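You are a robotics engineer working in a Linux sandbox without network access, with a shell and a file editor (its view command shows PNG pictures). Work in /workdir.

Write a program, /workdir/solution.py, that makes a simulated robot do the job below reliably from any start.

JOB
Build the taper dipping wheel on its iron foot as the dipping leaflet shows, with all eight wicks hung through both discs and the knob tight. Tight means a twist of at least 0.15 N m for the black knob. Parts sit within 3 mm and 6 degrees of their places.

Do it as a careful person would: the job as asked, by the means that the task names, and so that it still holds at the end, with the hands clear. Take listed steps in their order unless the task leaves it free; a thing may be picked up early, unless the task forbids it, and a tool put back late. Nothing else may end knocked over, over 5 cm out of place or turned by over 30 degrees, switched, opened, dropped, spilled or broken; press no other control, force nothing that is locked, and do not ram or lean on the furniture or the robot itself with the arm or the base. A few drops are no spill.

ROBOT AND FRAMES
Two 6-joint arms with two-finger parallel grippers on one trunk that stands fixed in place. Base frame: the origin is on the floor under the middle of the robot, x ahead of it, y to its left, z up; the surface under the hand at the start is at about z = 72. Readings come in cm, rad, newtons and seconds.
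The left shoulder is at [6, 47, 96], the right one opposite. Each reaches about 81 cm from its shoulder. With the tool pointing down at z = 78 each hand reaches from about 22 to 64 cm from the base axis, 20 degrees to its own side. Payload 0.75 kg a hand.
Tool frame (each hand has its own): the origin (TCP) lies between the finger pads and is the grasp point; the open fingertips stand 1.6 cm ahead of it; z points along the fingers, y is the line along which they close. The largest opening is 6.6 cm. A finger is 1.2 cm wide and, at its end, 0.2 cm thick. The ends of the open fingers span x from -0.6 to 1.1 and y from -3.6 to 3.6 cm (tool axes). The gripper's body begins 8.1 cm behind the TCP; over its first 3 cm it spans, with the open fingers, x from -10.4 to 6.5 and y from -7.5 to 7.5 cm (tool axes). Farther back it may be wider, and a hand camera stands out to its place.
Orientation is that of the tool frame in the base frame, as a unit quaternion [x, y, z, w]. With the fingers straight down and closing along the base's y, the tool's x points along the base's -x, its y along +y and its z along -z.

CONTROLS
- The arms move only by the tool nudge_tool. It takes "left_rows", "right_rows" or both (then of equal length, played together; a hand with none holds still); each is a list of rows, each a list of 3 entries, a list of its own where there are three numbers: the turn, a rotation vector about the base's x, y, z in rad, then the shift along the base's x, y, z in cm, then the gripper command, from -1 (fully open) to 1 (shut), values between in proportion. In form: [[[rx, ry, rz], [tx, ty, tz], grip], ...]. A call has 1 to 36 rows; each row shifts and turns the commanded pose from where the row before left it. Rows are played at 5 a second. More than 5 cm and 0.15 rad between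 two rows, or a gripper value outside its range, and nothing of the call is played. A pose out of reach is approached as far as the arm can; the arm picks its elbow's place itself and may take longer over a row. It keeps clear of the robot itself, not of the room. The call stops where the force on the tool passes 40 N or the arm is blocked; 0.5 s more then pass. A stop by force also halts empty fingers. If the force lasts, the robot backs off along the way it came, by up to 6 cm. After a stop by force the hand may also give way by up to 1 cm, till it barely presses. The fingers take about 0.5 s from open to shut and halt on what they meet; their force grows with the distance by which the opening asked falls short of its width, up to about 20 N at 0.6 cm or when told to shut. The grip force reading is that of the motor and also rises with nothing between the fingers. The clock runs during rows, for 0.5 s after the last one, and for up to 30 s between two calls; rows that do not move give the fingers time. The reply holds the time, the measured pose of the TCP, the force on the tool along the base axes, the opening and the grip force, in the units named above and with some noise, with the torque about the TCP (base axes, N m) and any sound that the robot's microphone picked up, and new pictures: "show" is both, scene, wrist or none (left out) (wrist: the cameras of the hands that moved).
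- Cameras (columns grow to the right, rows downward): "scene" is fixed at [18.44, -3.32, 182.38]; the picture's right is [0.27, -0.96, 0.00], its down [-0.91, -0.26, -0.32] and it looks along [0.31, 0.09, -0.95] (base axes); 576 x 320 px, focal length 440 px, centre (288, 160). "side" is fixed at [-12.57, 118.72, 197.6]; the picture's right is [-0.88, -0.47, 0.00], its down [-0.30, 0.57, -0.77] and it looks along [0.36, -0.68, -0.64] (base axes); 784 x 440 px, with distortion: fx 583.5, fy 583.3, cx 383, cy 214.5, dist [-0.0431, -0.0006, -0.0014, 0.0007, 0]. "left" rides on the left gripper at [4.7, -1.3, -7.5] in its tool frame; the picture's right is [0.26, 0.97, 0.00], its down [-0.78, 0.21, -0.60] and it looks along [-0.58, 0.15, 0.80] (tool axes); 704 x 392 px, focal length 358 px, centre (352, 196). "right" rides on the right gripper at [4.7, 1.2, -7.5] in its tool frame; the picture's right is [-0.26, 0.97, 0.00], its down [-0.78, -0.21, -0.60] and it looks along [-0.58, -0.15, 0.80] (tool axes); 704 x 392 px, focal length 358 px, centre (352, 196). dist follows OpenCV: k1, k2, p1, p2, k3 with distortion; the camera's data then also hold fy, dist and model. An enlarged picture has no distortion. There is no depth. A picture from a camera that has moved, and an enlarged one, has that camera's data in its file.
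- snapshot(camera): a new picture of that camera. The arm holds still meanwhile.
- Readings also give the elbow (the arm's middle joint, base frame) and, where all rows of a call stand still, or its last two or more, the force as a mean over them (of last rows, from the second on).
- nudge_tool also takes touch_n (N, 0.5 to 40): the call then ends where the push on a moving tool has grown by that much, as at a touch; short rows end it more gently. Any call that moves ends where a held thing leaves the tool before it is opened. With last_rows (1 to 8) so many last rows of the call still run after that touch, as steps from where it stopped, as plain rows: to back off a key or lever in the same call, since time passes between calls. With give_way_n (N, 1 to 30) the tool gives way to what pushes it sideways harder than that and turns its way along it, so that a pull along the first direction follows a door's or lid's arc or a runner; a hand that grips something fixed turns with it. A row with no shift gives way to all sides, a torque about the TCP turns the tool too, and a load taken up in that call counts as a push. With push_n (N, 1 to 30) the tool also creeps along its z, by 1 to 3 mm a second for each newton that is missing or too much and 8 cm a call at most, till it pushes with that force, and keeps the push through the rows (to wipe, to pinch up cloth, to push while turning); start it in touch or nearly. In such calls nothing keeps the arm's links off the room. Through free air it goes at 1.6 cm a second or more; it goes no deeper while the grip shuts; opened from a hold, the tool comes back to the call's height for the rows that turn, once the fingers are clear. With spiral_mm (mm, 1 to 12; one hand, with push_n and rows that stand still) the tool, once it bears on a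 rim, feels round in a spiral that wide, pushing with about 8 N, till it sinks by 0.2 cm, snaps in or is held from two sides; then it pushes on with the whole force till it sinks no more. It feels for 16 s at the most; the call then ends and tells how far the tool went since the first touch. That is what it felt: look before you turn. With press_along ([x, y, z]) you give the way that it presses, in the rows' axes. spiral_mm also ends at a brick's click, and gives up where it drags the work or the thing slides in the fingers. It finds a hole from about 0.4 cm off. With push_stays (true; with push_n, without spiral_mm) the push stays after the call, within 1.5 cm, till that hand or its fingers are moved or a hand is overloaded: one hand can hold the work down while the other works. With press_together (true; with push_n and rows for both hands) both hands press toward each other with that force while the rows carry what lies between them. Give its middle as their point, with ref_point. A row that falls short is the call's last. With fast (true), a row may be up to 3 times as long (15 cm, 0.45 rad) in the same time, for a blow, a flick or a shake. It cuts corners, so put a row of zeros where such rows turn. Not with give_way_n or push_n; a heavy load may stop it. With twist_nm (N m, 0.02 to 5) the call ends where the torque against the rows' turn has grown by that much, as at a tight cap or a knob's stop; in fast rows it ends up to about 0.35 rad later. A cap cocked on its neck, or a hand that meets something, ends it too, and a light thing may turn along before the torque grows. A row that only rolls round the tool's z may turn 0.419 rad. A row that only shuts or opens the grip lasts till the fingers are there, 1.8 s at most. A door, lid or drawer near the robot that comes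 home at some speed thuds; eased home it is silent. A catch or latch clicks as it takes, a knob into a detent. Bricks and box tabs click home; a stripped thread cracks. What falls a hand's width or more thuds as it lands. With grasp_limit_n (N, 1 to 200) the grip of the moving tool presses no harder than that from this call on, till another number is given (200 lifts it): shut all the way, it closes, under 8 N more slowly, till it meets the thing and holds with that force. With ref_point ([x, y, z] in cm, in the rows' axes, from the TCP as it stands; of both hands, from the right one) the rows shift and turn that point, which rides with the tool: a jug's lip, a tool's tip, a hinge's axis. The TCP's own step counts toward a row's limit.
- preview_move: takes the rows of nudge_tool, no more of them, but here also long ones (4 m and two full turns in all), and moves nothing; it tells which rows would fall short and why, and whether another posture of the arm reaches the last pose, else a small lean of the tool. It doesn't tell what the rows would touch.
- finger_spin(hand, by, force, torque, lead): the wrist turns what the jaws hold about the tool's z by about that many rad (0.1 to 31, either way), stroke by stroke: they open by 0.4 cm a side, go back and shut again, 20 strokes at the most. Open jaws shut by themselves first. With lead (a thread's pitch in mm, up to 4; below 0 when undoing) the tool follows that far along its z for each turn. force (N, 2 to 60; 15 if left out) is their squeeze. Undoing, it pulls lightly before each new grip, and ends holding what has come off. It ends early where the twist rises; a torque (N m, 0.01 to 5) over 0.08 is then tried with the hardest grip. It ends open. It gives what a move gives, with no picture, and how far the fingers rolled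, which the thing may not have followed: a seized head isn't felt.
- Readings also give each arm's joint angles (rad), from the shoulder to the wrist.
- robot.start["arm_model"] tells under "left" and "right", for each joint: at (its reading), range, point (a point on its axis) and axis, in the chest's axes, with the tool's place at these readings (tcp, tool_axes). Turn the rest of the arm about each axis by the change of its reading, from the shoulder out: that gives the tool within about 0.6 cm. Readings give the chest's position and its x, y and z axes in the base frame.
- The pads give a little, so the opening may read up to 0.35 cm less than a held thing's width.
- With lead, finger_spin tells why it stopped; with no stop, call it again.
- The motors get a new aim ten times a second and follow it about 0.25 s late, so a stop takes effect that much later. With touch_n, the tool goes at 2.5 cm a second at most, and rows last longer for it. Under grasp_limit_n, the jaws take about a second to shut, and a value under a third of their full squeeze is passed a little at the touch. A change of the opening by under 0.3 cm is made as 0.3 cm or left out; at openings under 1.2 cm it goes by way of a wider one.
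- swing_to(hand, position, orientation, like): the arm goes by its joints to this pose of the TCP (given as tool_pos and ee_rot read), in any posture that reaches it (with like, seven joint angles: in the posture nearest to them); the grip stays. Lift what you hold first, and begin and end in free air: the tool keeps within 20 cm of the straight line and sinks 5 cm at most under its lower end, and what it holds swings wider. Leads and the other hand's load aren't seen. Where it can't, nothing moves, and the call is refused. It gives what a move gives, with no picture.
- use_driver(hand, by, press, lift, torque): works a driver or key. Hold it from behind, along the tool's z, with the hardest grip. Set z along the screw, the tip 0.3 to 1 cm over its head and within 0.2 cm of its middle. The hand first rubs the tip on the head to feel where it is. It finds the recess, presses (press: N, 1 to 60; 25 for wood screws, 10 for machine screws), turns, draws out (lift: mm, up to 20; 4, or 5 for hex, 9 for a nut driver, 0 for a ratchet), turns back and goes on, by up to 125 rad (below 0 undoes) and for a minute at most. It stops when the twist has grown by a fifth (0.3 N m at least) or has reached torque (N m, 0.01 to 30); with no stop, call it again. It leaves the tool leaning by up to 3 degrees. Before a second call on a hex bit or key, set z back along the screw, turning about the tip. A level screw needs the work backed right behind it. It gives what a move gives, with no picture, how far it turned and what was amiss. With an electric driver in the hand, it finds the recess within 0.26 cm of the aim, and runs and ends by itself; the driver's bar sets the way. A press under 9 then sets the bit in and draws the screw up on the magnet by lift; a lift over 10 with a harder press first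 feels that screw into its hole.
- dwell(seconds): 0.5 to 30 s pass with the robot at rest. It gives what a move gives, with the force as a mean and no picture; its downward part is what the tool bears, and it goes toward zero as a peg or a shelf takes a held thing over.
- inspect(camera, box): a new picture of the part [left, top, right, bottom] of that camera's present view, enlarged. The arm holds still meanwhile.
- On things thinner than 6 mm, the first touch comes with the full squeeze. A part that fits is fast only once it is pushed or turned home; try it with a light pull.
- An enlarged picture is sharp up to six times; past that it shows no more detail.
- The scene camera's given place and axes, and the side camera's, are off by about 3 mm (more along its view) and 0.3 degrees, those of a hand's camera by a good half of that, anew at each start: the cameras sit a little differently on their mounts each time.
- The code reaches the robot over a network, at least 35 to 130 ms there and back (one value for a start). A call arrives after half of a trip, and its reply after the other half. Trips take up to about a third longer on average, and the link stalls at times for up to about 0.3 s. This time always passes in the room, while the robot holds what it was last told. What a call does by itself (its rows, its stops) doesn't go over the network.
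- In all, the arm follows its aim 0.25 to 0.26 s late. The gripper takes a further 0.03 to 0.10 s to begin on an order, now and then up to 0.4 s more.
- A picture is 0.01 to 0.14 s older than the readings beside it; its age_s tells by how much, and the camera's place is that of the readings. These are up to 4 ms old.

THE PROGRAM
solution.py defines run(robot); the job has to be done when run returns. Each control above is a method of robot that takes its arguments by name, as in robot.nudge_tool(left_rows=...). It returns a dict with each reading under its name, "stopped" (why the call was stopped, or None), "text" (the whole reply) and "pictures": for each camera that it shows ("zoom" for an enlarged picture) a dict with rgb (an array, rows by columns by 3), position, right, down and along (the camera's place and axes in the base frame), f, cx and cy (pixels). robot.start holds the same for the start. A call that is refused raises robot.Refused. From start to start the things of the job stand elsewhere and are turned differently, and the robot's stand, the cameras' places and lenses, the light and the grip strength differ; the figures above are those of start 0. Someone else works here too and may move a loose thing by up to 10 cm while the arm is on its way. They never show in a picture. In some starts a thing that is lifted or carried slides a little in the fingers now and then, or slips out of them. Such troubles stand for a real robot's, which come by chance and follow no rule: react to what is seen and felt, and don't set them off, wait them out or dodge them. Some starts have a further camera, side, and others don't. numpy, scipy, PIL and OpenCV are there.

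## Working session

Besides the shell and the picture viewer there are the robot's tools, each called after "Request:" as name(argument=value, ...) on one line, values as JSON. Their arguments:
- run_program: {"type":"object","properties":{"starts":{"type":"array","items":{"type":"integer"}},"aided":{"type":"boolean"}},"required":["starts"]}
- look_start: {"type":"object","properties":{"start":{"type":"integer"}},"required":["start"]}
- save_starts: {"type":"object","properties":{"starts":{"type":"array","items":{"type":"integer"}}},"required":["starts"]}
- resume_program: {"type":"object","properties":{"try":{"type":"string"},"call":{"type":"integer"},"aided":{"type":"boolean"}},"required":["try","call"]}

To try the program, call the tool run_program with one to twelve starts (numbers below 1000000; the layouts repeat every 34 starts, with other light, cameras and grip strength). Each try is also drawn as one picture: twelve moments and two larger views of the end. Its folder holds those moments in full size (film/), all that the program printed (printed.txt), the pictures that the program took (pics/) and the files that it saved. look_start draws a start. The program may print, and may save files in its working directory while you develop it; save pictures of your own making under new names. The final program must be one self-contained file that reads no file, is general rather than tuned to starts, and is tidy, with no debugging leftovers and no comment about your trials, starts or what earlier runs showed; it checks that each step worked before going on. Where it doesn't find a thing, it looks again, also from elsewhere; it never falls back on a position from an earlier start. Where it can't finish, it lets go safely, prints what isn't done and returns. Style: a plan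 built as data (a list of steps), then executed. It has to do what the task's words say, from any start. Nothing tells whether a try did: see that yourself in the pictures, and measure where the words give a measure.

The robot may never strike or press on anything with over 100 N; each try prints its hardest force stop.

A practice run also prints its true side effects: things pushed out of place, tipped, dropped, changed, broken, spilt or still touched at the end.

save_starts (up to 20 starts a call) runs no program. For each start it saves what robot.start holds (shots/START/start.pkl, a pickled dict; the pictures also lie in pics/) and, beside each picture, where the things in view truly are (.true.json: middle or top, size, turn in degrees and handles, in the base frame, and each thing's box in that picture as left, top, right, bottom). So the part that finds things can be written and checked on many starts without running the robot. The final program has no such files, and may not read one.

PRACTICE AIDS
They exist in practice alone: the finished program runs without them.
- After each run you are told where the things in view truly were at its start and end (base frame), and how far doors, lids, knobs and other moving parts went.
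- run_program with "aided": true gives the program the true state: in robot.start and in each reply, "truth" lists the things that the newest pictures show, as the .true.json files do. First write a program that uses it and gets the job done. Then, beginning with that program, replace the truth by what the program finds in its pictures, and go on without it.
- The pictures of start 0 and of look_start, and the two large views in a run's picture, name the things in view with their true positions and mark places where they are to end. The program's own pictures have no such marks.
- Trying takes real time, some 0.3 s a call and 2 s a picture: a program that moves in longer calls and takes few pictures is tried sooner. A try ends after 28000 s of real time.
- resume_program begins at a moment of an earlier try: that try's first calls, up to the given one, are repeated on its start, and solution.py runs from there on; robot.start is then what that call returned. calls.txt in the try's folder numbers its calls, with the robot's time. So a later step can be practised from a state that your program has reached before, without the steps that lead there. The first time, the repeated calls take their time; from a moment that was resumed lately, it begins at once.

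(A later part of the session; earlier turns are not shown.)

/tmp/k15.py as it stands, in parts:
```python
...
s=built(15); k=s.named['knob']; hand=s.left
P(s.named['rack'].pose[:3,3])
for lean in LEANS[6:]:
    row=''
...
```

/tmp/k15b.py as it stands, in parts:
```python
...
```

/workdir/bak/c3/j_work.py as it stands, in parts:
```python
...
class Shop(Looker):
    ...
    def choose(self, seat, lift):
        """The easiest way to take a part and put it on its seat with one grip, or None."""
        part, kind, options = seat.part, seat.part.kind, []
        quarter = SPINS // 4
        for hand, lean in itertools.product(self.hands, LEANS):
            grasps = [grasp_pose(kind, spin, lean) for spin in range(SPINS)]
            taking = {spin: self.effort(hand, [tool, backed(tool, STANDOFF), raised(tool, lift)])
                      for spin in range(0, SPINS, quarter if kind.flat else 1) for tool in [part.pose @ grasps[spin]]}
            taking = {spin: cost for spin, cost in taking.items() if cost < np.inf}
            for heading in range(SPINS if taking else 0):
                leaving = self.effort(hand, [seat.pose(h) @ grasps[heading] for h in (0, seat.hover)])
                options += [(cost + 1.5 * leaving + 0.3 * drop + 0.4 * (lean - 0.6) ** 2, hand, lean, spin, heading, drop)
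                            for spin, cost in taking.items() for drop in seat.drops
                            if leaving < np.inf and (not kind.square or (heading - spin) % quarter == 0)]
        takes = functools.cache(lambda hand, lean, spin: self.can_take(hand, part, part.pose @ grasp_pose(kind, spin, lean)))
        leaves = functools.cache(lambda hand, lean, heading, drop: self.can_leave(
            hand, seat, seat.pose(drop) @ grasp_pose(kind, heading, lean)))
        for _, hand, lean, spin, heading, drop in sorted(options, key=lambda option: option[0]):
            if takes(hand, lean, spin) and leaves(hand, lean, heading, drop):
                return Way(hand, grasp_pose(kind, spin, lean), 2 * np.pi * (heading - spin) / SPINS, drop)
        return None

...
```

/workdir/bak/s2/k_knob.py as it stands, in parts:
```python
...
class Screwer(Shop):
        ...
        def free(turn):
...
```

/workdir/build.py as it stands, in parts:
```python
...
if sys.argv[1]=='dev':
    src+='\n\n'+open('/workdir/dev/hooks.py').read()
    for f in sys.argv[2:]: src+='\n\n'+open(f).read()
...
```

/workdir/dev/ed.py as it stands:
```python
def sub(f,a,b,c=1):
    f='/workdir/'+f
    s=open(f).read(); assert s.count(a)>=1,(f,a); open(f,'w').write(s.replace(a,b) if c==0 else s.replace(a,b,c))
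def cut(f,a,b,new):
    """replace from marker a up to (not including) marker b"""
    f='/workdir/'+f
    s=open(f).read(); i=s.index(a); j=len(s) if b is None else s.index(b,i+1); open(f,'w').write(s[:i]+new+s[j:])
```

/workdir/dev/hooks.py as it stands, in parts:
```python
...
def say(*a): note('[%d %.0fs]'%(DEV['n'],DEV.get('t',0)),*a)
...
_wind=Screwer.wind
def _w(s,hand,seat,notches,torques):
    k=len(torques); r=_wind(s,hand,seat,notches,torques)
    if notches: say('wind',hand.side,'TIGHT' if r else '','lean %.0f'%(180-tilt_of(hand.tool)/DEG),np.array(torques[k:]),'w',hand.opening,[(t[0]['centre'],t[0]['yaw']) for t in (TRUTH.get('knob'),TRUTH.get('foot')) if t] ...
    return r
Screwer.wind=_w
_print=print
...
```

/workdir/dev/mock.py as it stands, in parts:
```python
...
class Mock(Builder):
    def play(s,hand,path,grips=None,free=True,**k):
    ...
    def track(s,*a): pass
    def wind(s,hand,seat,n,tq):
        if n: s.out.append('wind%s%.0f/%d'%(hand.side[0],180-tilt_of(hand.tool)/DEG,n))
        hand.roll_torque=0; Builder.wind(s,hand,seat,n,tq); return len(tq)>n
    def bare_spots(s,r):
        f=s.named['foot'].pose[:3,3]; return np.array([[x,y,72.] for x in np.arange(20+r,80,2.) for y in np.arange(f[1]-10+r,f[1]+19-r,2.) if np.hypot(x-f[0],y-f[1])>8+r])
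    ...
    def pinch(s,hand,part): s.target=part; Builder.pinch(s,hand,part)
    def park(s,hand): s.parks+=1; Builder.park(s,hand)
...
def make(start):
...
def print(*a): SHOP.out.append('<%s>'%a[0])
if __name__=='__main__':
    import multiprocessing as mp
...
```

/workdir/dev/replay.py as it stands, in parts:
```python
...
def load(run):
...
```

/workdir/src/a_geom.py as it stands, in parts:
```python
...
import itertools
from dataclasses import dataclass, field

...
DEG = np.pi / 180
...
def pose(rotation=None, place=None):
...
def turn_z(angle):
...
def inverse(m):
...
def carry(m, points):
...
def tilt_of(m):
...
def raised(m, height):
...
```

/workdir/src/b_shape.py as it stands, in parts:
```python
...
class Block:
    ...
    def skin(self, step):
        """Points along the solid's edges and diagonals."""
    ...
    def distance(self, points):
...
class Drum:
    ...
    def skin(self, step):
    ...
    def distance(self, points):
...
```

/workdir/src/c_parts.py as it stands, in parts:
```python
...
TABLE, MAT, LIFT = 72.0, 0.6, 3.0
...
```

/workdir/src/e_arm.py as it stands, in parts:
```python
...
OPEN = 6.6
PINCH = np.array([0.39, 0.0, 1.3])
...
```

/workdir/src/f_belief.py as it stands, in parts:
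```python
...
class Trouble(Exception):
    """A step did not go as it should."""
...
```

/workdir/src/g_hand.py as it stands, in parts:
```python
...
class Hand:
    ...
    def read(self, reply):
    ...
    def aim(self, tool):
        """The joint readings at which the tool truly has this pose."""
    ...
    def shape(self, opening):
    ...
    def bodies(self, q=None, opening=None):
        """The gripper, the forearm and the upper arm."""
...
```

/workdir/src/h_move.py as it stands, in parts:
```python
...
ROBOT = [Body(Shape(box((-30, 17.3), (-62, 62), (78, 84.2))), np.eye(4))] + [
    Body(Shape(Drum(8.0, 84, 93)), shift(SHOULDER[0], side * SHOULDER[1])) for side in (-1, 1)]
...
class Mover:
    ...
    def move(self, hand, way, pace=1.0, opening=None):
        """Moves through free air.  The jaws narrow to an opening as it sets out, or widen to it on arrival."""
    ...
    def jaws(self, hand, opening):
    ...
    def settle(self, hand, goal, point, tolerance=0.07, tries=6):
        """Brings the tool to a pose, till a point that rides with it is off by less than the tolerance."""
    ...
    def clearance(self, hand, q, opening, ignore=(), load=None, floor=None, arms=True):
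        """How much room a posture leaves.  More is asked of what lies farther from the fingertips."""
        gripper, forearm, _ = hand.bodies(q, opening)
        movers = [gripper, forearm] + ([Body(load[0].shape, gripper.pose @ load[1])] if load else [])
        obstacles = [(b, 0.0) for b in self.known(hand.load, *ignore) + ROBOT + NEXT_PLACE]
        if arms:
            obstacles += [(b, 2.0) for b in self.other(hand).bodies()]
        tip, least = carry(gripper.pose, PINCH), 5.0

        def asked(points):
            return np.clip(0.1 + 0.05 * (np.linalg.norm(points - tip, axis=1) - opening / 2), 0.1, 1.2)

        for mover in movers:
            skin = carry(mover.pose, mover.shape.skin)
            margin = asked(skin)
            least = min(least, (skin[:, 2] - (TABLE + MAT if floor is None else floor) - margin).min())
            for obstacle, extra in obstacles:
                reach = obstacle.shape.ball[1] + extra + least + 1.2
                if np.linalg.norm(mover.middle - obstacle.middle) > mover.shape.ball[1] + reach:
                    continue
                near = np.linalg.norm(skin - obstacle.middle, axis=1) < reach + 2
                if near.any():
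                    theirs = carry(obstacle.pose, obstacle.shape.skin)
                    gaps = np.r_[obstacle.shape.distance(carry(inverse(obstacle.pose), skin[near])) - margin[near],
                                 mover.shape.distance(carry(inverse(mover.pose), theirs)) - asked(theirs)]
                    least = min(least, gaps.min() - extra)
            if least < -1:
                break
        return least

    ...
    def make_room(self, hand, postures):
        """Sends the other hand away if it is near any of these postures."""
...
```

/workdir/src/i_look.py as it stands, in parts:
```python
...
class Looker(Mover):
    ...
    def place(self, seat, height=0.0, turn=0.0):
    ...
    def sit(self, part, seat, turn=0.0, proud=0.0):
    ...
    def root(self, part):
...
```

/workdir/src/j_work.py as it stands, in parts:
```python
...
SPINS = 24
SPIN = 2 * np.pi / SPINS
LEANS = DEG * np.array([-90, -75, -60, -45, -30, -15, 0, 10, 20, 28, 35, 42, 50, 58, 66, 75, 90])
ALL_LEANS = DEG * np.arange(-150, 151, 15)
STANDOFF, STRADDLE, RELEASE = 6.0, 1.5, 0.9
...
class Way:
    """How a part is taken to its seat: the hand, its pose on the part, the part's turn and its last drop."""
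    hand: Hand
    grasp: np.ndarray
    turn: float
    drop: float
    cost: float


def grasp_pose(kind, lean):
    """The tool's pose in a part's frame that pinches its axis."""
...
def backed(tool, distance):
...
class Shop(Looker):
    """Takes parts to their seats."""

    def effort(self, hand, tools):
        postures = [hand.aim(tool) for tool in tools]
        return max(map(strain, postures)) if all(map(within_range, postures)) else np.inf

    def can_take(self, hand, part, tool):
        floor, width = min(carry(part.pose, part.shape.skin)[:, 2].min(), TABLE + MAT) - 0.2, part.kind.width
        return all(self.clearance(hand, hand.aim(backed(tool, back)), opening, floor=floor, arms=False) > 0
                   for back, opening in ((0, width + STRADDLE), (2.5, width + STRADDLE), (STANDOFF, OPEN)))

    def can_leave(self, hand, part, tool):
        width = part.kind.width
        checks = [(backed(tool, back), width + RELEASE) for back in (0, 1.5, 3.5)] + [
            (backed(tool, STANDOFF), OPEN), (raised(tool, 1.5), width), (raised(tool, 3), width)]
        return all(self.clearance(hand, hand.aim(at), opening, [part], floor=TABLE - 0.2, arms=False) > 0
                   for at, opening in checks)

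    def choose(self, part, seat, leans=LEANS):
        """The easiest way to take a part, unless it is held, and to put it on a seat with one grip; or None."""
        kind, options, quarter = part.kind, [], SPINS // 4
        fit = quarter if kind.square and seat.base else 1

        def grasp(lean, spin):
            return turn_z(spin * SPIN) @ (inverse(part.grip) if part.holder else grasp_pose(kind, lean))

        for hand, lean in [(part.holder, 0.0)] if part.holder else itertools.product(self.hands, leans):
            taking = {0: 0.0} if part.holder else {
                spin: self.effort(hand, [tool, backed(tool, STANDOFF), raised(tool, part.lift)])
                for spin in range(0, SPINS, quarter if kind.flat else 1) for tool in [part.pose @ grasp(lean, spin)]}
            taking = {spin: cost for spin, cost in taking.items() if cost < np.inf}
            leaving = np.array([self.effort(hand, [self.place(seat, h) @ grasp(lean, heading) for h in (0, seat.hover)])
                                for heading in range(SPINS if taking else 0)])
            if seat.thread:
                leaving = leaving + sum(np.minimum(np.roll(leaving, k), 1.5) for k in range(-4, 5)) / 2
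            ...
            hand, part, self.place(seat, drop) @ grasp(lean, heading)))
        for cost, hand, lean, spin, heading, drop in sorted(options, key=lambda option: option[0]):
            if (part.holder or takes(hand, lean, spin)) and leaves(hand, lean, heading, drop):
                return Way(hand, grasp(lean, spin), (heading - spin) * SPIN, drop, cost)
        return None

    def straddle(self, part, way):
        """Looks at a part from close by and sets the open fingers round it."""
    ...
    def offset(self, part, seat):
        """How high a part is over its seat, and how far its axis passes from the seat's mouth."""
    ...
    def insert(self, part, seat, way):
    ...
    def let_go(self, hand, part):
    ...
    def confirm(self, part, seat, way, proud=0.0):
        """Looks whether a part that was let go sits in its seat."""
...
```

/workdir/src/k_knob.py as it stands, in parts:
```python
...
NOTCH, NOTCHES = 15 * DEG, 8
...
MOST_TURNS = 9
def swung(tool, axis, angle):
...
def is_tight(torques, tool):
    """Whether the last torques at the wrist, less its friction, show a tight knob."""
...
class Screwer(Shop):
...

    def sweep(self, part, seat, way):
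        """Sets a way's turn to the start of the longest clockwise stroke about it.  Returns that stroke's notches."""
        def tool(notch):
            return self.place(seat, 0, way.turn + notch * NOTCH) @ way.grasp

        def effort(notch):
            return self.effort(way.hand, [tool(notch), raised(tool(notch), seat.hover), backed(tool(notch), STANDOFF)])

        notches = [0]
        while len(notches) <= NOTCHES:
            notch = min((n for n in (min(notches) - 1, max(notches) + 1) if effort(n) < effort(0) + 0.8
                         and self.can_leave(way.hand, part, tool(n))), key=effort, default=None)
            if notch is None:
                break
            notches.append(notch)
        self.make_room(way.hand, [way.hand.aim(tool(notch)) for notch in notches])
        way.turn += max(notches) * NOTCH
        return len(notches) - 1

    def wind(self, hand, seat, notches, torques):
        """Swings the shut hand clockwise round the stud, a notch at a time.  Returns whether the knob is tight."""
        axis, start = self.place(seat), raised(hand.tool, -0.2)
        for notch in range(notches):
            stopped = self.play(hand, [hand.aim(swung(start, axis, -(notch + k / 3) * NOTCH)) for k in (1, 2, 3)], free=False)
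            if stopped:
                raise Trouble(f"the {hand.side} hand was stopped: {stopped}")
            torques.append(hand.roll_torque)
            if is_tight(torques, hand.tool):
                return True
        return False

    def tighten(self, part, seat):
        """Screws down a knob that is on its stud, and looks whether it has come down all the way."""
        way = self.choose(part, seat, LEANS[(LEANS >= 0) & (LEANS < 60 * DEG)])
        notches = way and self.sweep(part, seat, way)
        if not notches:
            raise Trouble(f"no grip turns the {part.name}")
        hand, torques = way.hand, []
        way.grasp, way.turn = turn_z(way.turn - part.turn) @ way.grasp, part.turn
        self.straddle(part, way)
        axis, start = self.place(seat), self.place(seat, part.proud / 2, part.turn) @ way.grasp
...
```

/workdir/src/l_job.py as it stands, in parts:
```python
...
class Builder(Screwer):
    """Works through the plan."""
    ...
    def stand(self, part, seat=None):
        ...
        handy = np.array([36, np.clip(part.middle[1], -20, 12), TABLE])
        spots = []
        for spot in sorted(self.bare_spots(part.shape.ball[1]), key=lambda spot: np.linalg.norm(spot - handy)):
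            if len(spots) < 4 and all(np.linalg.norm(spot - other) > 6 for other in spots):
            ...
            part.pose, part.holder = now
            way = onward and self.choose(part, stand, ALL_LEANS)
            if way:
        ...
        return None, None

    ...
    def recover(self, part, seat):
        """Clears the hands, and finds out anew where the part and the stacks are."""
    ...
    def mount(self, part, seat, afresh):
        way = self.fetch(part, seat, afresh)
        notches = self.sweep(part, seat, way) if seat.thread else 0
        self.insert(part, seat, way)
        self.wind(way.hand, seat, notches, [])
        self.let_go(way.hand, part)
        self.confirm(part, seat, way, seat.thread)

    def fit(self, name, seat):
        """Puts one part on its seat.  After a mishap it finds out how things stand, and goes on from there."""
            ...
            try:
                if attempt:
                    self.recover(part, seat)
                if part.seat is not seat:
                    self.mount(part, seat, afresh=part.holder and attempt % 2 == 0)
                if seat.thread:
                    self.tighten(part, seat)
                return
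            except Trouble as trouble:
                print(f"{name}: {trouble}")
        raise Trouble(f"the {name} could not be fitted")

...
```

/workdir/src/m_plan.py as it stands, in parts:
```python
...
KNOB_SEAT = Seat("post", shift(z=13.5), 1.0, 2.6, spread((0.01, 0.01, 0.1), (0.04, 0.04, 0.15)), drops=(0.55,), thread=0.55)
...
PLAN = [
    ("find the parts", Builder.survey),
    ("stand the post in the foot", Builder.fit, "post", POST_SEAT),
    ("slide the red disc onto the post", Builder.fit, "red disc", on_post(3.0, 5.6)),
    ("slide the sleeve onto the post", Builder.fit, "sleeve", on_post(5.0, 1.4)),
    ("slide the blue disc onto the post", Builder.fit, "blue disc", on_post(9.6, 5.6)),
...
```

```bash
cd /workdir && cat /tmp/k15.py | sed 's/LEANS\[6:\]/DEG*np.array([-60,-45,-38,-30,-22,-15])/' > /tmp/k15b.py && cat >> /tmp/k15b.py <<'E'
P([ (j['range'] if isinstance(j,dict) else j) for j in (s.robot.start['arm_model']['left']['joints'] if 'joints' in s.robot.start['arm_model']['left'] else [])])
P(str(s.robot.start['arm_model']['left'])[:900])
E
python3 /tmp/k15b.py
```

```text
[37. 36. 72.]
-60 -4.0 -3.8 -3.4 -3.0 -3.0 -3.9 -3.0 -3.0 -3.3 -3.9 -4.9 -4.9 -4.2 -3.6 -4.1    .    .    .    .    .    . -4.0 -4.0 -4.0 
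-45 -4.1 -3.8 -3.6 -2.3 -1.2 -3.6 -3.5 -3.5 -3.8 -3.5 -2.9 -3.3 -3.1 -3.6    .    .    .    .    .    .    . -4.1 -4.1 -4.1 
-38 -3.9 -3.7 -3.4 -2.6 -0.9 -2.0 -3.1 -3.4 -3.3 -2.6 -1.8 -2.3 -3.1 -3.7    .    .    .    .    .    .    .    . -3.9 -3.9 
-30 -3.8 -3.5 -3.5 -2.7 -1.6 -0.7 -1.3 -1.3 -1.4 -1.1 -0.8 -2.2 -3.1 -3.5    .    .    .    .    .    .    .    . -3.8 -3.8 
-22 -3.6 -3.5 -3.5 -2.7 -2.1 -0.8 -0.1  0.1  0.2  0.1 -1.6 -2.4 -3.1 -3.5    .    .    .    .    .    .    .    . -3.8 -3.6 
-15 -3.3 -3.3 -3.3 -2.8 -2.3 -1.7 -0.8 -0.7 -0.6 -0.7 -2.0 -2.5 -3.0 -3.3    .    .    .    .    .    .    .    . -3.3 -3.3 
[]
{'at': [0.17, -0.39427, 0.0, 1.92283, -0.00017, 1.62665, 0.16982], 'range': [[-3.05433, 3.05433], [-1.81514, 1.22173], [0.0, 0.0], [0.03491, 3.10669], [-3.05433, 3.05433], [-1.8326, 2.19911], [-3.05433, 3.05433]], 'point': [[6.0, 47.0, -4.81], [6.0, 47.0, 0.0], [6.0, 47.0, 0.0], [0.06, 48.02, 29.99], [19.75, 44.64, 30.83], [29.6, 42.95, 31.25], [29.46, 42.97, 20.78]], 'axis': [[0.0, 0.0, -1.0], [0.1692, 0.9856, 0.0], [0.0, 0.0, 0.0], [0.1692, 0.9856, 0.0], [-0.9847, 0.1691, -0.0422], [0.1692, 0.9856, 0.0002], [0.0134, -0.0025, 0.9999]], 'slides': [False, False, False, False, False, False, False], 'tcp': [29.34, 43.0, 11.28], 'tool_axes': [[-0.9999, -0.0007, 0.0126], [-0.0006, 1.0, 0.0025], [-0.0126, 0.0025, -0.9999]]}
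```

```bash
cd /workdir && grep -E "recognise" runs/009_start15/say.txt | cut -c1-150 | head; python3 - <<'E'
import pickle,numpy as np
np.set_printoptions(precision=2,suppress=True)
l=pickle.load(open('/workdir/runs/009_start15/log.pkl','rb'))
st=l['notes'][-1]['state']
for p in st['parts']:
    if p['pose'] is not None and p['name'] in('rack','knob','foot'): print(p['name'],p['pose'][:3,3],np.degrees(np.arctan2(p['pose'][1,0],p['pose'][0,0])))
E
cat > /tmp/k15c.py <<'E'
import sys; sys.argv=['x']
src=open('/workdir/dev/mock.py').read().replace("if __name__=='__main__':","if False:"); exec(src)
import builtins; P=builtins.print
def built(st,upto=-2):
    s=make(st)
    for _,action,name,seat in PLAN[1:upto]:
        p=next(p for p in s.parts if p.name==name and s.root(p).name!='foot'); s.sit(p,seat)
    return s
s=built(15); k=s.named['knob']; hand=s.left
for lean,spin in((-22,8),(-15,8),(-30,8),(20,21),(20,20),(28,21),(-38,4)):
    tool=k.pose@turn_z(spin*SPIN)@grasp_pose(k.kind,lean*DEG); P(lean,spin,'q',hand.aim(tool).round(2),'z',tool[:3,2].round(2))
    for b,o in((0,4.9),(6,6.6)):
        g=hand.bodies(hand.aim(backed(tool,b)),o)[0]
        for nm,ob in (('plat',ROBOT[0]),('drum',ROBOT[2]),('rack',s.named['rack'])):
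            P('   ',b,nm,[round(float(min(ob.shape.distance(carry(inverse(ob.pose)@g.pose,so.skin(.5))))),1) for so in g.shape.solids])
E
python3 /tmp/k15c.py
```

```text
[4 6s] recognise scene foot [36.23  6.7 ] True ['0.92/1', '0.92/1', '0.92/1', '0.92/4'] 
[5 6s] recognise scene rack [42.62 37.04] True ['0.72/0', '0.31/0', '0.72/0', '0.21/0'] err [-0.41  0.25  0.02] yaw -0.0 tilt 0.0/0
[6 6s] recognise scene leaflet [71.66 13.57] True ['0.72/16', '0.44/1', '0.36/6', '0.28/3'] 
[7 6s] recognise scene red disc [ 27.86 -12.98] True ['0.92/0', '0.85/0', '0.92/1', '0.68/0'] err [-0.77  0.46 -0.32] yaw 0.4 tilt 0.2/0
[8 6s] recognise scene blue disc [ 31.46 -29.03] True ['0.89/0', '0.80/0', '0.89/1', '0.68/0'] err [-0.77  0.48 -0.36] yaw 0.1 tilt 0.3/0
[9 6s] recognise scene white keeper [ 46.16 -10.23] True ['0.91/0', '0.91/0', '0.91/2', '0.91/2'] err [-0.75  0.6  -0.16] yaw -0.1 tilt 0.3/0
[10 6s] recognise scene sleeve [35.62 21.15] False ['0.00/0', '0.00/0', '0.00/0', '0.00/0'] 
[11 6s] recognise scene sleeve [34.47 27.98] False ['0.20/0', '0.00/0', '0.00/0', '0.39/0'] 
[12 6s] recognise scene sleeve [ 41.89 -30.47] True ['0.77/3', '0.77/0', '0.77/3', '0.77/11'] err [-0.83  0.41 -0.4 ] yaw -0.1 tilt 0.4/0
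[13 6s] recognise scene knob [19.52 40.42] True ['0.69/4', '0.69/4', '0.40/2', '0.39/2'] err [0.07 0.94 0.8 ] yaw 30.0 tilt 0.1/0
foot [37.18  4.9  71.95] -0.2290023800733667
rack [37.68 35.39 71.98] -1.0219892258453844
knob [21.14 39.72 72.95] 10.989302325400066
-22 8 q [0.26 0.33 2.54 0.28 0.64 0.2 ] z [-0.37 -0.07 -0.93]
    0 plat [3.2, 1.9, 2.7, 4.5, 8.8, 0.8]
    0 drum [10.9, 6.4, 6.2, 8.3, 12.2, 6.6]
    0 rack [3.1, 3.8, 6.2, 7.2, 1.3, 8.6]
    6 plat [5.4, 4.0, 4.9, 6.7, 11.0, 5.2]
    6 drum [12.2, 7.3, 8.2, 10.4, 14.4, 8.2]
    6 rack [5.1, 5.9, 7.3, 7.2, 2.8, 12.9]
-15 8 q [0.31 0.26 2.62 0.26 0.51 0.26] z [-0.25 -0.05 -0.97]
    0 plat [2.8, 1.2, 1.7, 3.1, 7.7, 0.0]
    0 drum [10.4, 5.8, 5.2, 7.1, 11.1, 5.7]
    0 rack [3.3, 4.1, 6.8, 9.1, 2.7, 8.6]
    6 plat [4.5, 2.5, 4.1, 6.5, 9.2, 4.8]
    6 drum [11.4, 5.9, 6.5, 8.5, 12.6, 6.8]
    6 rack [5.6, 6.4, 9.2, 9.0, 4.7, 14.4]
-30 8 q [0.21 0.41 2.45 0.28 0.79 0.16] z [-0.49 -0.1  -0.87]
    0 plat [3.2, 2.3, 3.9, 6.0, 10.0, 2.3]
    0 drum [11.5, 7.1, 7.4, 9.7, 13.5, 7.7]
    0 rack [2.9, 3.4, 5.4, 5.4, -0.1, 8.3]
    6 plat [6.1, 4.8, 6.9, 8.9, 12.9, 5.6]
    6 drum [13.1, 8.7, 10.2, 12.5, 16.3, 10.0]
    6 rack [4.5, 5.2, 5.4, 5.3, 0.4, 10.7]
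20 21 q [ 0.22  0.27  2.62  0.41  0.57 -2.85] z [-0.31 -0.15 -0.94]
    0 plat [0.1, 3.7, 0.2, 2.5, 1.5, 6.7]
    0 drum [4.8, 11.1, 3.7, 6.5, 1.4, 10.5]
    0 rack [4.6, 2.8, 6.6, 8.2, 10.7, 5.8]
    6 plat [1.7, 5.9, 3.7, 6.3, 6.7, 8.5]
    6 drum [4.9, 12.2, 5.3, 8.0, 2.3, 11.9]
    6 rack [6.5, 4.9, 7.0, 8.3, 11.6, 7.1]
20 20 q [ 0.29  0.28  2.59  0.28  0.6  -2.92] z [-0.34 -0.07 -0.94]
    0 plat [1.5, 3.1, 2.1, 3.4, 1.8, 7.8]
    0 drum [5.9, 10.5, 5.5, 7.3, 0.6, 11.7]
    0 rack [4.0, 3.3, 6.6, 8.3, 10.7, 5.8]
    6 plat [3.3, 5.2, 4.4, 6.7, 6.7, 9.8]
    6 drum [6.6, 11.9, 7.4, 9.1, 2.3, 13.4]
    6 rack [6.1, 5.2, 8.2, 8.3, 12.1, 6.1]
28 21 q [ 0.14  0.35  2.54  0.42  0.71 -2.92] z [-0.42 -0.21 -0.88]
    0 plat [0.9, 3.8, 1.3, 3.9, 2.0, 7.6]
    0 drum [5.5, 11.5, 4.7, 7.7, 2.2, 11.5]
    0 rack [4.2, 2.7, 5.9, 6.4, 10.0, 4.5]
    6 plat [3.1, 6.6, 3.9, 6.5, 6.3, 10.1]
    6 drum [6.4, 12.9, 7.2, 9.9, 4.1, 13.5]
    6 rack [6.0, 4.5, 5.3, 6.6, 9.7, 5.5]
-38 4 q [ 0.65  0.52  2.31 -0.15  0.97 -0.08] z [-0.4   0.46 -0.79]
    0 plat [-0.1, 4.6, -0.3, 4.0, 5.7, 1.5]
    0 drum [9.6, 11.7, 10.8, 12.4, 16.4, 8.2]
    0 rack [4.5, 1.8, 4.5, 5.3, 1.2, 7.9]
    6 plat [1.7, 7.7, 2.4, 6.4, 8.1, 4.7]
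    6 drum [11.5, 13.5, 14.3, 16.0, 19.8, 11.8]
    6 rack [5.9, 3.6, 3.5, 5.3, 0.5, 11.9]
```

```bash
cd /workdir && python3 - <<'E'
exec(open('/workdir/dev/ed.py').read())
sub('src/j_work.py',"ALL_LEANS = DEG * np.arange(-150, 151, 15)","ALL_LEANS = DEG * np.arange(-150, 151, 5)")
sub('src/j_work.py','''    def can_take(self, hand, part, tool):
        floor, width = min(carry(part.pose, part.shape.skin)[:, 2].min(), TABLE + MAT) - 0.2, part.kind.width
        return all(self.clearance(hand, hand.aim(backed(tool, back)), opening, floor=floor, arms=False) > 0
                   for back, opening in ((0, width + STRADDLE), (2.5, width + STRADDLE), (STANDOFF, OPEN)))
''','''    def can_take(self, hand, part, tool):
        floor, width = min(carry(part.pose, part.shape.skin)[:, 2].min(), TABLE + MAT) - 0.2, part.kind.width
        return all(self.clearance(hand, hand.aim(backed(tool, back)), opening, floor=floor, arms=False) > -self.daring
                   for back, opening in ((0, width + STRADDLE), (2.5, width + STRADDLE), (STANDOFF, OPEN)))

    def open_leans(self, part):
        """Some of all the leans at which a part can be taken where it is."""
        leans = [lean for lean in ALL_LEANS if any(
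            self.effort(hand, [tool]) < np.inf and self.can_take(hand, part, tool)
            for tool in (part.pose @ turn_z(spin * SPIN) @ grasp_pose(part.kind, lean) for spin in range(SPINS))
            for hand in self.hands)]
        return leans[::len(leans) // 12 + 1]
''')
sub('src/j_work.py','''    """Takes parts to their seats."""

''','''    """Takes parts to their seats."""

    daring = 0.0  # how much of the usual room round the hand may be missing

''')
sub('src/j_work.py',"[part], floor=TABLE - 0.2, arms=False) > 0\n","[part], floor=TABLE - 0.2, arms=False) > -self.daring\n")
sub('src/l_job.py','''        spots = []
        for spot in sorted(self.bare''','''        spots, leans = [], [0.0] if part.holder else self.open_leans(part)
        for spot in sorted(self.bare''')
sub('src/l_job.py',"self.choose(part, stand, ALL_LEANS)","self.choose(part, stand, leans)")
sub('src/l_job.py','''            try:
                if attempt:
                    self.recover(part, seat)
''','''            self.daring = min(0.1 * attempt, 0.5)
            try:
                if attempt:
                    self.recover(part, seat)
''')
sub('src/h_move.py','''            for obstacle, extra in obstacles:
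                reach''','''            for obstacle, extra in obstacles:
                if least < -1:
                    return least
                reach''')
sub('src/h_move.py','''            if least < -1:
                break
        return least''','''        return least''')
sub('src/k_knob.py','''        notches = [0]
        while len(notches) <= NOTCHES:
            notch = min((n for n in (min(notches) - 1, max(notches) + 1) if effort(n) < effort(0) + 0.8
                         and self.can_leave(way.hand, part, tool(n))), key=effort, default=None)
''','''        def free(notch):
            smooth = np.abs(way.hand.aim(tool(notch + 0.5)) - way.hand.aim(tool(notch - 0.5))).max() < 0.6
            return smooth and effort(notch) < effort(0) + 0.8 and self.can_leave(way.hand, part, tool(notch))

        notches = [0]
        while len(notches) <= NOTCHES:
            notch = min(filter(free, (min(notches) - 1, max(notches) + 1)), key=effort, default=None)
''')
E
(OMP_NUM_THREADS=1 timeout 560 python3 dev/mock.py 15 12 0 11 13 14 16 17 18 19 > /tmp/mock.txt 2>&1; cat /tmp/mock.txt)
```

```text
15 |po l0 |re l28 |sl r20 |bl r20 |wi l10 |wi l10 |wi l10 |wi l10 |wi l20 |wi l20 |wi l20 |wi l20 RRT1s |wh r20 |kn l25 RRT3s staged l20d0.6 windl20/8 windl10/8 windl10/8 |rev calls 343 parks 13 rows 2382 cpu 93
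12 |po l20 |re r28 |sl r20 |bl r20 |wi l35 |wi l20 |wi l28 |wi l20 |wi l28 RRT1s |wi l20 |wi l20 |wi l20 |wh r28 |kn l45d0.6 windl45/3 windr28/8 windr28/8 |rev calls 325 parks 10 rows 2338 cpu 72
 0 |po l28 |re r28 |sl r55 staged l28 |bl r28 |wi l20 |wi l42 |wi l20 |wi l42 |wi l20 |wi l35 RRT1s |wi l28 |wi l28 |wh r28 |kn l35d0.6 windl35/7 windl35/7 windl35/7 |rev calls 340 parks 12 rows 2445 cpu 64
11 |po l10 |re r28 |sl r28 |bl r28 |wi l20 |wi l20 |wi l20 |wi l20 |wi l20 |wi l20 |wi l20 |wi l20 RRT1s |wh r28 |kn l10d0.6 windl10/8 windl10/8 windl10/8 |rev calls 333 parks 13 rows 2357 cpu 63
13 |po l28 |re r28 |sl r28 |bl r28 |wi l42 |wi l20 |wi l20 |wi l42 |wi l28 |wi l28 |wi l20 |wi l35 RRT1s |wh r28 |kn l35d0.6 windl35/7 windl35/7 windl35/7 |rev calls 328 parks 11 rows 2354 cpu 57
14 |po l20 |re r28 |sl r20 |bl r20 |wi l28 |wi l20 |wi l20 |wi l35 |wi l20 |wi l20 |wi l20 |wi l28 RRT1s |wh r20 |kn l28d0.6 windl28/8 windr28/8 windr28/8 |rev calls 332 parks 12 rows 2365 cpu 63
16 |po l42 |re r35 |sl r35 |bl r35 |wi l28 |wi l50 |wi l50 |wi l28 |wi l35 |wi l35 |wi l42 RRT0s |wi l28 |wh r35 |kn l42d0.6 windl42/2 windr42/2 windr42/2 |rev calls 314 parks 13 rows 2281 cpu 46
17 |po l10 |re r28 |sl r28 |bl r28 |wi l20 |wi l20 |wi l20 |wi l20 |wi l20 |wi l20 RRT1s |wi l20 |wi l20 |wh r28 |kn l10d0.6 windl10/8 windl10/8 windl10/8 |rev calls 333 parks 13 rows 2322 cpu 60
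18 |po l10 |re r28 |sl r28 |bl r28 |wi l20 |wi l20 |wi l20 |wi l10 |wi l20 RRT1s |wi l20 |wi l20 |wi l20 |wh r28 |kn l20d0.6 windl20/8 windl10/8 windl10/8 |rev calls 331 parks 11 rows 2342 cpu 62
19 |po l10 |re r28 |sl r10 |bl r20 |wi l20 |wi l20 |wi l10 |wi l20 |wi l20 |wi l20 |wi l20 |wi l28 |wh r20 |kn l20d0.6 windl20/8 windr20/8 windr20/8 |rev calls 333 parks 13 rows 2295 cpu 71
```

```bash
cd /workdir && cat > /tmp/k16.py <<'E'
import sys; sys.argv=['x']
src=open('/workdir/dev/mock.py').read().replace("if __name__=='__main__':","if False:"); exec(src)
import builtins; P=builtins.print
def built(st,upto=-2):
    s=make(st)
    for _,action,name,seat in PLAN[1:upto]:
        p=next(p for p in s.parts if p.name==name and s.root(p).name!='foot'); s.sit(p,seat)
    return s
for st in (16,7):
  s=built(st,-1); k=s.named['knob']
  for lean in LEANS[9:15]:
    w=s.choose(k,KNOB_SEAT,[lean])
    if not w: continue
    T=lambda n:s.place(KNOB_SEAT,0,w.turn+n*NOTCH)@w.grasp
    P(st,round(lean/DEG),w.hand.side,'cost %.1f'%w.cost,' '.join('%4.1f/%.2f%s'%(s.effort(w.hand,[T(n),raised(T(n),2.6),backed(T(n),6)]),np.abs(w.hand.aim(T(n+.5))-w.hand.aim(T(n-.5))).max(),' ' if s.can_leave(w.hand,k,T(n)) else 'x') for n in range(-5,6)))
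E
python3 /tmp/k16.py
```

```text
16 28 right cost 6.8  inf/0.24   inf/0.25   inf/0.34   0.8/0.28   0.3/0.34   0.2/0.37   0.3/0.35   0.7/0.28   inf/0.36   inf/0.25   inf/0.24 
16 35 left cost 3.8  inf/0.22   inf/0.24   0.7/0.38   0.1/0.30   0.0/0.41   0.0/0.47   0.0/0.41   0.1/0.29   0.9/0.43   inf/0.21   inf/0.22 
16 42 right cost 3.1  inf/0.43   0.3/0.33   0.1/0.28   0.0/0.49   0.1/0.64   0.0/0.50   0.1/0.30   0.3/0.31   inf/0.47   inf/0.20   inf/0.19 
16 50 right cost 4.8  inf/0.18   inf/0.20   inf/0.58   0.2/0.32   0.2/0.29   0.3/0.53   0.9/1.16   0.4/0.58   0.2/0.29   0.2/0.32   inf/0.62 
16 58 right cost 6.7  0.2/0.33   0.3/0.31   0.8/0.30   inf/3.19   0.9/0.30   0.3/0.31   0.2/0.32   0.7/0.72   inf/0.22   inf/0.20   inf/0.19 
16 66 left cost 7.3  0.6/0.78   0.3/0.31   0.4/0.34   1.0/0.72   inf/5.17   0.9/0.67   0.4/0.32   0.3/0.33   0.7/0.75   inf/0.23   inf/0.22 
7 35 left cost 9.6  inf/0.22   inf/0.23   inf/0.26   inf/0.33   0.8/0.34   0.5/0.40   0.6/0.37   inf/0.41   inf/0.27   inf/0.24   inf/0.22 
7 42 right cost 5.7  inf/0.20   inf/0.23   inf/0.42   0.4/0.28   0.1/0.46   0.0/0.54   0.1/0.41   0.6/0.35   inf/0.28   inf/0.22   inf/0.20 
7 50 left cost 5.1  inf/0.18   inf/0.20   inf/0.20   inf/0.54   0.2/0.31   0.1/0.46   0.5/0.87   0.2/0.60   0.1/0.29   0.8/0.65   inf/0.20 
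7 58 left cost 6.8  inf/0.20   inf/0.22   inf/0.23   0.7/0.69   0.2/0.33   0.5/0.31   inf/1.98   0.9/0.51   0.2/0.32   0.4/0.45   inf/0.34 
7 66 left cost 7.7  inf/0.22   inf/0.23   inf/0.29   0.5/0.62   0.4/0.32   0.8/0.51   inf/4.68   1.2/0.77   0.4/0.31   0.3/0.42   inf/0.47 
```

```bash
cd /workdir && python3 - <<'E'
exec(open('/workdir/dev/ed.py').read())
sub('src/j_work.py',"    drop: float\n    cost: float\n","    drop: float\n    notches: int = 0  # how far it is turned on its thread in one stroke\n")
sub('src/j_work.py',"return Way(hand, grasp(lean, spin), (heading - spin) * SPIN, drop, cost)","return Way(hand, grasp(lean, spin), (heading - spin) * SPIN, drop)")
sub('src/j_work.py',"for cost, hand, lean, spin, heading, drop in sorted(","for _, hand, lean, spin, heading, drop in sorted(")
cut('src/k_knob.py','    def sweep(self',None,'''    def sweep(self, part, seat, way):
        """A way like this one that begins with the longest clockwise stroke."""
        def tool(notch):
            return self.place(seat, 0, way.turn + notch * NOTCH) @ way.grasp

        def effort(notch):
            return self.effort(way.hand, [tool(notch), raised(tool(notch), seat.hover), backed(tool(notch), STANDOFF)])

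        def free(notch):
            smooth = np.abs(way.hand.aim(tool(notch + 0.5)) - way.hand.aim(tool(notch - 0.5))).max() < 0.8
            return smooth and effort(notch) < effort(0) + 0.7 and self.can_leave(way.hand, part, tool(notch))

        notches = [0]
        while len(notches) <= NOTCHES:
            notch = min(filter(free, (min(notches) - 1, max(notches) + 1)), key=effort, default=None)
            if notch is None:
                break
            notches.append(notch)
        return replace(way, turn=way.turn + max(notches) * NOTCH, notches=len(notches) - 1)

    def wind(self, seat, way, torques):
        """Swings the shut hand clockwise round the stud, a notch at a time.  Returns whether the knob is tight."""
        hand, start = way.hand, raised(way.hand.tool, -0.2)
        path = [hand.aim(swung(start, self.place(seat), -NOTCH * (k + 1) / 3)) for k in range(3 * way.notches)]
        self.make_room(hand, [hand.q] + path[2::3])
        for first in range(0, len(path), 3):
            stopped = self.play(hand, path[first:first + 3], free=False)
            if stopped:
                raise Trouble(f"the {hand.side} hand was stopped: {stopped}")
            torques.append(hand.roll_torque)
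            if is_tight(torques, hand.tool):
                return True
        return False

    def tighten(self, part, seat):
        """Screws down a knob that is on its stud, and looks whether it has come down all the way."""
        ways = [self.choose(part, seat, [lean]) for lean in LEANS if 0 <= lean < 60 * DEG]
        ways = [self.sweep(part, seat, way) for way in ways if way]
        way = max(ways, key=lambda way: min(way.notches, 7) - 5 * way.grasp[2, 2], default=None)
        if not way or not way.notches:
            raise Trouble(f"no grip turns the {part.name}")
        way = replace(way, grasp=turn_z(way.turn - part.turn) @ way.grasp, turn=part.turn)
        self.straddle(part, way)
        hand, start, torques = way.hand, self.place(seat, part.proud / 2, part.turn) @ way.grasp, []
        back = [hand.aim(swung(start, self.place(seat), -NOTCH * k / 2)) for k in range(2 * way.notches, -1, -1)]
        while len(torques) * NOTCH < MOST_TURNS * 2 * np.pi:
            self.settle(hand, start, carry(start, PINCH), 0.2, 2)
            self.pinch(hand, part)
            if self.wind(seat, way, torques):
                self.let_go(hand, part)
                self.confirm(part, seat, way)
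                if self.offset(part, seat)[0] < 0.25:
                    return
                break
            self.jaws(hand, part.kind.width + STRADDLE)
            self.move(hand, back, 0.9)
        raise Trouble(f"the {part.name} is not down tight")
''')
sub('src/a_geom.py',"from dataclasses import dataclass, field","from dataclasses import dataclass, replace")
sub('src/l_job.py','''        notches = self.sweep(part, seat, way) if seat.thread else 0
        self.insert(part, seat, way)
        self.wind(way.hand, seat, notches, [])
''','''        if seat.thread:
            way = self.sweep(part, seat, way)
        self.insert(part, seat, way)
        if way.notches:
            self.wind(seat, way, [])
''')
cut('dev/hooks.py','def _w(s,hand','Screwer.wind=_w','''def _w(s,seat,way,torques):
    k=len(torques); r=_wind(s,seat,way,torques); hand=way.hand
    say('wind',hand.side,'TIGHT' if r else '','lean %.0f'%(180-tilt_of(hand.tool)/DEG),np.array(torques[k:]),'w',hand.opening,[(t[0]['centre'],t[0]['yaw']) for t in (TRUTH.get('knob'),TRUTH.get('foot')) if t])
    return r
''')
cut('dev/mock.py','    def wind(s','    def bare','''    def wind(s,seat,way,tq):
        hand,n=way.hand,way.notches; s.out.append('wind%s%.0f/%d'%(hand.side[0],180-tilt_of(hand.tool)/DEG,n))
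        hand.roll_torque=0; Builder.wind(s,seat,way,tq); return len(tq)>n
''')
E
grep -n "field(" src/*.py; cat > /tmp/k17.py <<'E'
import sys; sys.argv=['x']
src=open('/workdir/dev/mock.py').read().replace("if __name__=='__main__':","if False:"); exec(src)
import builtins; P=builtins.print
def built(st,upto=-2):
    s=make(st)
    for _,action,name,seat in PLAN[1:upto]:
        p=next(p for p in s.parts if p.name==name and s.root(p).name!='foot'); s.sit(p,seat)
    for h in s.hands: s.park(h)
    return s
if __name__=='__main__':
  for st in (16,7,3,4,5,10):
    s=built(st); s.fit('knob',KNOB_SEAT); P(st,s.out)
E
python3 /tmp/k17.py; python3 build.py dev
```

```text
16 ['l42d0.6', 'windl42/6', 'windr42/6', 'windr42/6']
7 ['l50d0.6', 'windl50/1', 'windr42/4', 'windr42/4']
3 ['l28d0.6', 'RRT2s', 'windl28/4', 'windr42/6', 'windr42/6']
4 ['l35d0.6', 'windl35/7', 'windl35/7', 'windl35/7']
5 ['l20d0.6', 'windl20/8', 'windr10/8', 'windr10/8']
10 ['l28d0.6', 'windl28/8', 'windl20/8', 'windl20/8']
2171 lines
```

Request:
run_program(starts=[0,7,15,16], aided=true)

```text
start 0: the program ran to its end; ended at 1470 s after 750 calls; force stops 0; side effects: none; picture: runs/017_start0/film.png
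truly, at the start (base frame, cm): square post middle [41.0, 36.0, 79.9], turned -90.0 degrees; red guide disc middle [41.5, -18.3, 73.6], turned -83.0 degrees; blue wick disc middle [46.8, -34.1, 73.7], turned 151.0 degrees; wooden sleeve middle [61.6, -39.9, 73.4], turned -164.0 degrees; white keeper disc middle [57.8, -15.8, 73.4], turned -162.0 degrees; weighted wick middle [50.0, 38.5, 79.0], turned 0.0 degrees; weighted wick middle [50.0, 33.5, 79.0], turned 0.0 degrees; weighted wick middle [50.0, 28.5, 79.0], turned 0.0 degrees; weighted wick middle [50.0, 23.5, 79.0], turned 0.0 degrees; weighted wick middle [55.0, 38.5, 79.0], turned 0.0 degrees; weighted wick middle [55.0, 33.5, 79.0], turned 0.0 degrees; weighted wick middle [55.0, 28.5, 79.0], turned 0.0 degrees; weighted wick middle [55.0, 23.5, 79.0], turned 0.0 degrees; black knob middle [33.7, 27.2, 73.5], turned -94.0 degrees; wick rack board middle [47.0, 31.0, 77.4], turned -90.0 degrees; iron foot middle [47.0, 0.0, 73.7], turned -90.0 degrees
truly, at the end (base frame, cm): square post middle [47.0, 0.0, 80.8], turned -93.0 degrees; red guide disc middle [47.0, 0.0, 77.5], turned -4.0 degrees; blue wick disc middle [47.0, 0.0, 84.2], turned -94.0 degrees; wooden sleeve middle [47.0, 0.0, 80.8], turned 88.0 degrees; white keeper disc middle [47.0, 0.0, 86.1], turned 176.0 degrees; weighted wick middle [47.2, 4.5, 79.9], turned -32.0 degrees; weighted wick middle [46.7, -4.4, 79.9], turned 87.0 degrees; weighted wick middle [51.4, -0.3, 79.9], turned 40.0 degrees; weighted wick middle [42.6, 0.4, 79.9], turned -32.0 degrees; weighted wick middle [44.2, 3.4, 79.9], turned -35.0 degrees; weighted wick middle [49.9, -3.3, 79.9], turned 56.0 degrees; weighted wick middle [50.3, 3.0, 79.9], turned -3.0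 degrees; weighted wick middle [43.7, -2.8, 79.9], turned -36.0 degrees; black knob middle [47.0, 0.0, 88.5], turned 9.0 degrees; wick rack board middle [47.1, 31.0, 77.4], turned -90.0 degrees; disc board middle [49.1, -24.6, 72.3], turned -83.0 degrees
[144] sleeve: the sleeve does not go in
[187] sleeve: the sleeve does not go in
[746] stopped: not seen in place: sleeve
[750] not done: check the whole wheel

start 7: the program ran to its end; ended at 850 s after 434 calls; force stops 0; side effects: dip knob is still touched; picture: runs/017_start7/film.png
truly, at the start (base frame, cm): square post middle [49.9, 35.2, 79.9], turned -93.0 degrees; red guide disc middle [49.7, -15.3, 73.6], turned 101.0 degrees; blue wick disc middle [57.8, -41.6, 73.5], turned -24.0 degrees; wooden sleeve middle [59.4, -27.4, 74.9], turned 70.0 degrees; white keeper disc middle [72.6, -25.4, 73.2], turned -76.0 degrees; weighted wick middle [59.0, 37.2, 79.0], turned -3.0 degrees; weighted wick middle [58.7, 32.2, 79.0], turned -3.0 degrees; weighted wick middle [58.4, 27.2, 79.0], turned -3.0 degrees; weighted wick middle [58.1, 22.2, 79.0], turned -3.0 degrees; weighted wick middle [64.0, 36.9, 79.0], turned -3.0 degrees; weighted wick middle [63.7, 31.9, 79.0], turned -3.0 degrees; weighted wick middle [63.4, 26.9, 79.0], turned -3.0 degrees; weighted wick middle [63.1, 22.0, 79.0], turned -3.0 degrees; black knob middle [39.4, 26.4, 73.5], turned 93.0 degrees; wick rack board middle [55.6, 29.9, 77.4], turned -93.0 degrees; iron foot middle [57.0, 0.0, 73.7], turned -90.0 degrees
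truly, at the end (base frame, cm): square post middle [57.0, 0.0, 80.8], turned 180.0 degrees; red guide disc middle [57.0, 0.0, 77.5], turned -179.0 degrees; blue wick disc middle [57.0, 0.0, 84.2], turned 91.0 degrees; wooden sleeve middle [57.0, 0.0, 80.8], turned 1.0 degrees; white keeper disc middle [57.0, 0.0, 86.1], turned -1.0 degrees; weighted wick middle [57.0, 4.6, 79.9], turned 1.0 degrees; weighted wick middle [57.1, -4.4, 79.9], turned -74.0 degrees; weighted wick middle [61.5, 0.2, 79.9], turned -134.0 degrees; weighted wick middle [52.6, 0.0, 79.9], turned 16.0 degrees; weighted wick middle [53.9, 3.3, 79.9], turned -62.0 degrees; weighted wick middle [60.3, -3.1, 79.9], turned 31.0 degrees; weighted wick middle [60.2, 3.2, 79.9], turned -45.0 degrees; weighted wick middle [53.9, -3.3, 79.9], turned 4.0 degrees; black knob middle [57.0, -0.3, 91.0], turned 14.0 degrees; disc board middle [56.4, -24.7, 72.3], turned -86.0 degrees; iron foot middle [57.0, 0.0, 73.7], turned -90.0 degrees
[383] knob: the knob cannot be seen over its seat
[431] knob: the rack is nowhere to be seen
solution.py", line 1446, in sees
    for hand in self.free_hands(part.middle):
                                ^^^^^^^^^^^
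  File "solution.py", line 459, in middle
    return carry(self.pose, self.shape.ball[0])
  File "solution.py", line 46, in carry
    return np.asarray(points) @ m[:3, :3].T + m[:3, 3]
                                ~^^^^^^^^
TypeError: 'NoneType' object is not subscriptable

start 15: the program ran to its end; ended at 654 s after 304 calls; force stops 0; side effects: dip wick is still touched; picture: runs/017_start15/film.png
truly, at the start (base frame, cm): square post middle [31.6, 40.6, 79.9], turned -91.0 degrees; red guide disc middle [29.1, -14.0, 73.6], turned -90.0 degrees; blue wick disc middle [32.7, -30.1, 73.7], turned -104.0 degrees; wooden sleeve middle [43.0, -28.3, 74.9], turned -90.0 degrees; white keeper disc middle [47.3, -11.0, 73.4], turned 117.0 degrees; weighted wick middle [40.6, 43.0, 79.0], turned -1.0 degrees; weighted wick middle [40.6, 38.0, 79.0], turned -1.0 degrees; weighted wick middle [40.5, 33.0, 79.0], turned -1.0 degrees; weighted wick middle [40.4, 28.0, 79.0], turned -1.0 degrees; weighted wick middle [45.6, 42.9, 79.0], turned -1.0 degrees; weighted wick middle [45.6, 37.9, 79.0], turned -1.0 degrees; weighted wick middle [45.5, 32.9, 79.0], turned -1.0 degrees; weighted wick middle [45.4, 27.9, 79.0], turned -1.0 degrees; black knob middle [20.5, 39.4, 73.5], turned -109.0 degrees; iron foot middle [37.0, 5.0, 73.7], turned -90.0 degrees; disc board middle [36.0, -21.1, 72.3], turned -90.0 degrees
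truly, at the end (base frame, cm): square post middle [37.0, 5.0, 80.8], turned -178.0 degrees; red guide disc middle [36.9, 5.0, 77.5], turned -88.0 degrees; blue wick disc middle [37.0, 5.0, 84.2], turned -178.0 degrees; wooden sleeve middle [36.9, 5.0, 80.8], turned 2.0 degrees; white keeper disc middle [47.3, -11.0, 73.4], turned 117.0 degrees; weighted wick middle [37.1, 0.5, 79.9], turned -42.0 degrees; weighted wick middle [36.9, 9.4, 79.9], turned -16.0 degrees; weighted wick middle [32.4, 4.8, 79.9], turned -28.0 degrees; weighted wick middle [41.5, 5.1, 79.9], turned -43.0 degrees; weighted wick middle [45.6, 42.9, 79.0], turned -1.0 degrees; weighted wick middle [45.6, 37.9, 79.0], turned -1.0 degrees; weighted wick middle [33.9, 1.5, 90.3], turned -43.0 degrees; weighted wick middle [40.1, 8.3, 79.9], turned -14.0 degrees; black knob middle [20.5, 39.4, 73.5], turned -109.0 degrees; disc board middle [36.0, -21.1, 72.3], turned -90.0 degrees; iron foot middle [37.0, 5.0, 73.7], turned -90.0 degrees
[247] wick: the wick cannot be seen over its seat
[301] wick: the rack is nowhere to be seen
solution.py", line 1446, in sees
    for hand in self.free_hands(part.middle):
                                ^^^^^^^^^^^
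  File "solution.py", line 459, in middle
    return carry(self.pose, self.shape.ball[0])
  File "solution.py", line 46, in carry
    return np.asarray(points) @ m[:3, :3].T + m[:3, 3]
                                ~^^^^^^^^
TypeError: 'NoneType' object is not subscriptable

start 16: the program ran to its end; ended at 1169 s after 620 calls; force stops 0; side effects: none; picture: runs/017_start16/film.png
truly, at the start (base frame, cm): square post middle [45.6, 34.9, 79.9], turned -85.0 degrees; red guide disc middle [51.3, -17.8, 73.6], turned 92.0 degrees; blue wick disc middle [43.7, -39.2, 73.7], turned -91.0 degrees; wooden sleeve middle [57.1, -36.5, 74.9], turned -86.0 degrees; white keeper disc middle [67.2, -29.5, 73.3], turned 96.0 degrees; weighted wick middle [54.3, 38.2, 79.0], turned 5.0 degrees; weighted wick middle [54.7, 33.3, 79.0], turned 5.0 degrees; weighted wick middle [55.2, 28.3, 79.0], turned 5.0 degrees; weighted wick middle [55.7, 23.3, 79.0], turned 5.0 degrees; weighted wick middle [59.3, 38.7, 79.0], turned 5.0 degrees; weighted wick middle [59.7, 33.7, 79.0], turned 5.0 degrees; weighted wick middle [60.2, 28.7, 79.0], turned 5.0 degrees; weighted wick middle [60.7, 23.8, 79.0], turned 5.0 degrees; black knob middle [48.6, 29.2, 74.1], turned 63.0 degrees; wick rack board middle [52.0, 30.5, 77.4], turned -85.0 degrees; iron foot middle [52.0, 0.0, 73.7], turned -90.0 degrees
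truly, at the end (base frame, cm): square post middle [52.0, 0.0, 80.8], turned 88.0 degrees; red guide disc middle [52.0, 0.0, 77.5], turned -3.0 degrees; blue wick disc middle [52.0, 0.0, 84.2], turned 177.0 degrees; wooden sleeve middle [52.0, 0.0, 80.8], turned -93.0 degrees; white keeper disc middle [52.0, 0.0, 86.1], turned 87.0 degrees; weighted wick middle [47.5, 0.4, 79.9], turned -3.0 degrees; weighted wick middle [56.5, -0.3, 79.9], turned 25.0 degrees; weighted wick middle [52.3, 4.5, 79.9], turned -30.0 degrees; weighted wick middle [51.6, -4.4, 79.9], turned -65.0 degrees; weighted wick middle [48.6, -2.8, 79.9], turned -4.0 degrees; weighted wick middle [55.3, 3.0, 79.9], turned -3.0 degrees; weighted wick middle [49.1, 3.4, 79.9], turned -20.0 degrees; weighted wick middle [54.9, -3.3, 79.9], turned -48.0 degrees; black knob middle [52.0, 0.0, 88.5], turned -23.0 degrees; wick rack board middle [52.1, 30.5, 77.4], turned -85.0 degrees; disc board middle [51.3, -25.3, 72.3], turned -86.0 degrees
[74] red disc: the red disc is not where it was
[616] stopped: not seen in place: sleeve
[620] not done: check the whole wheel
```

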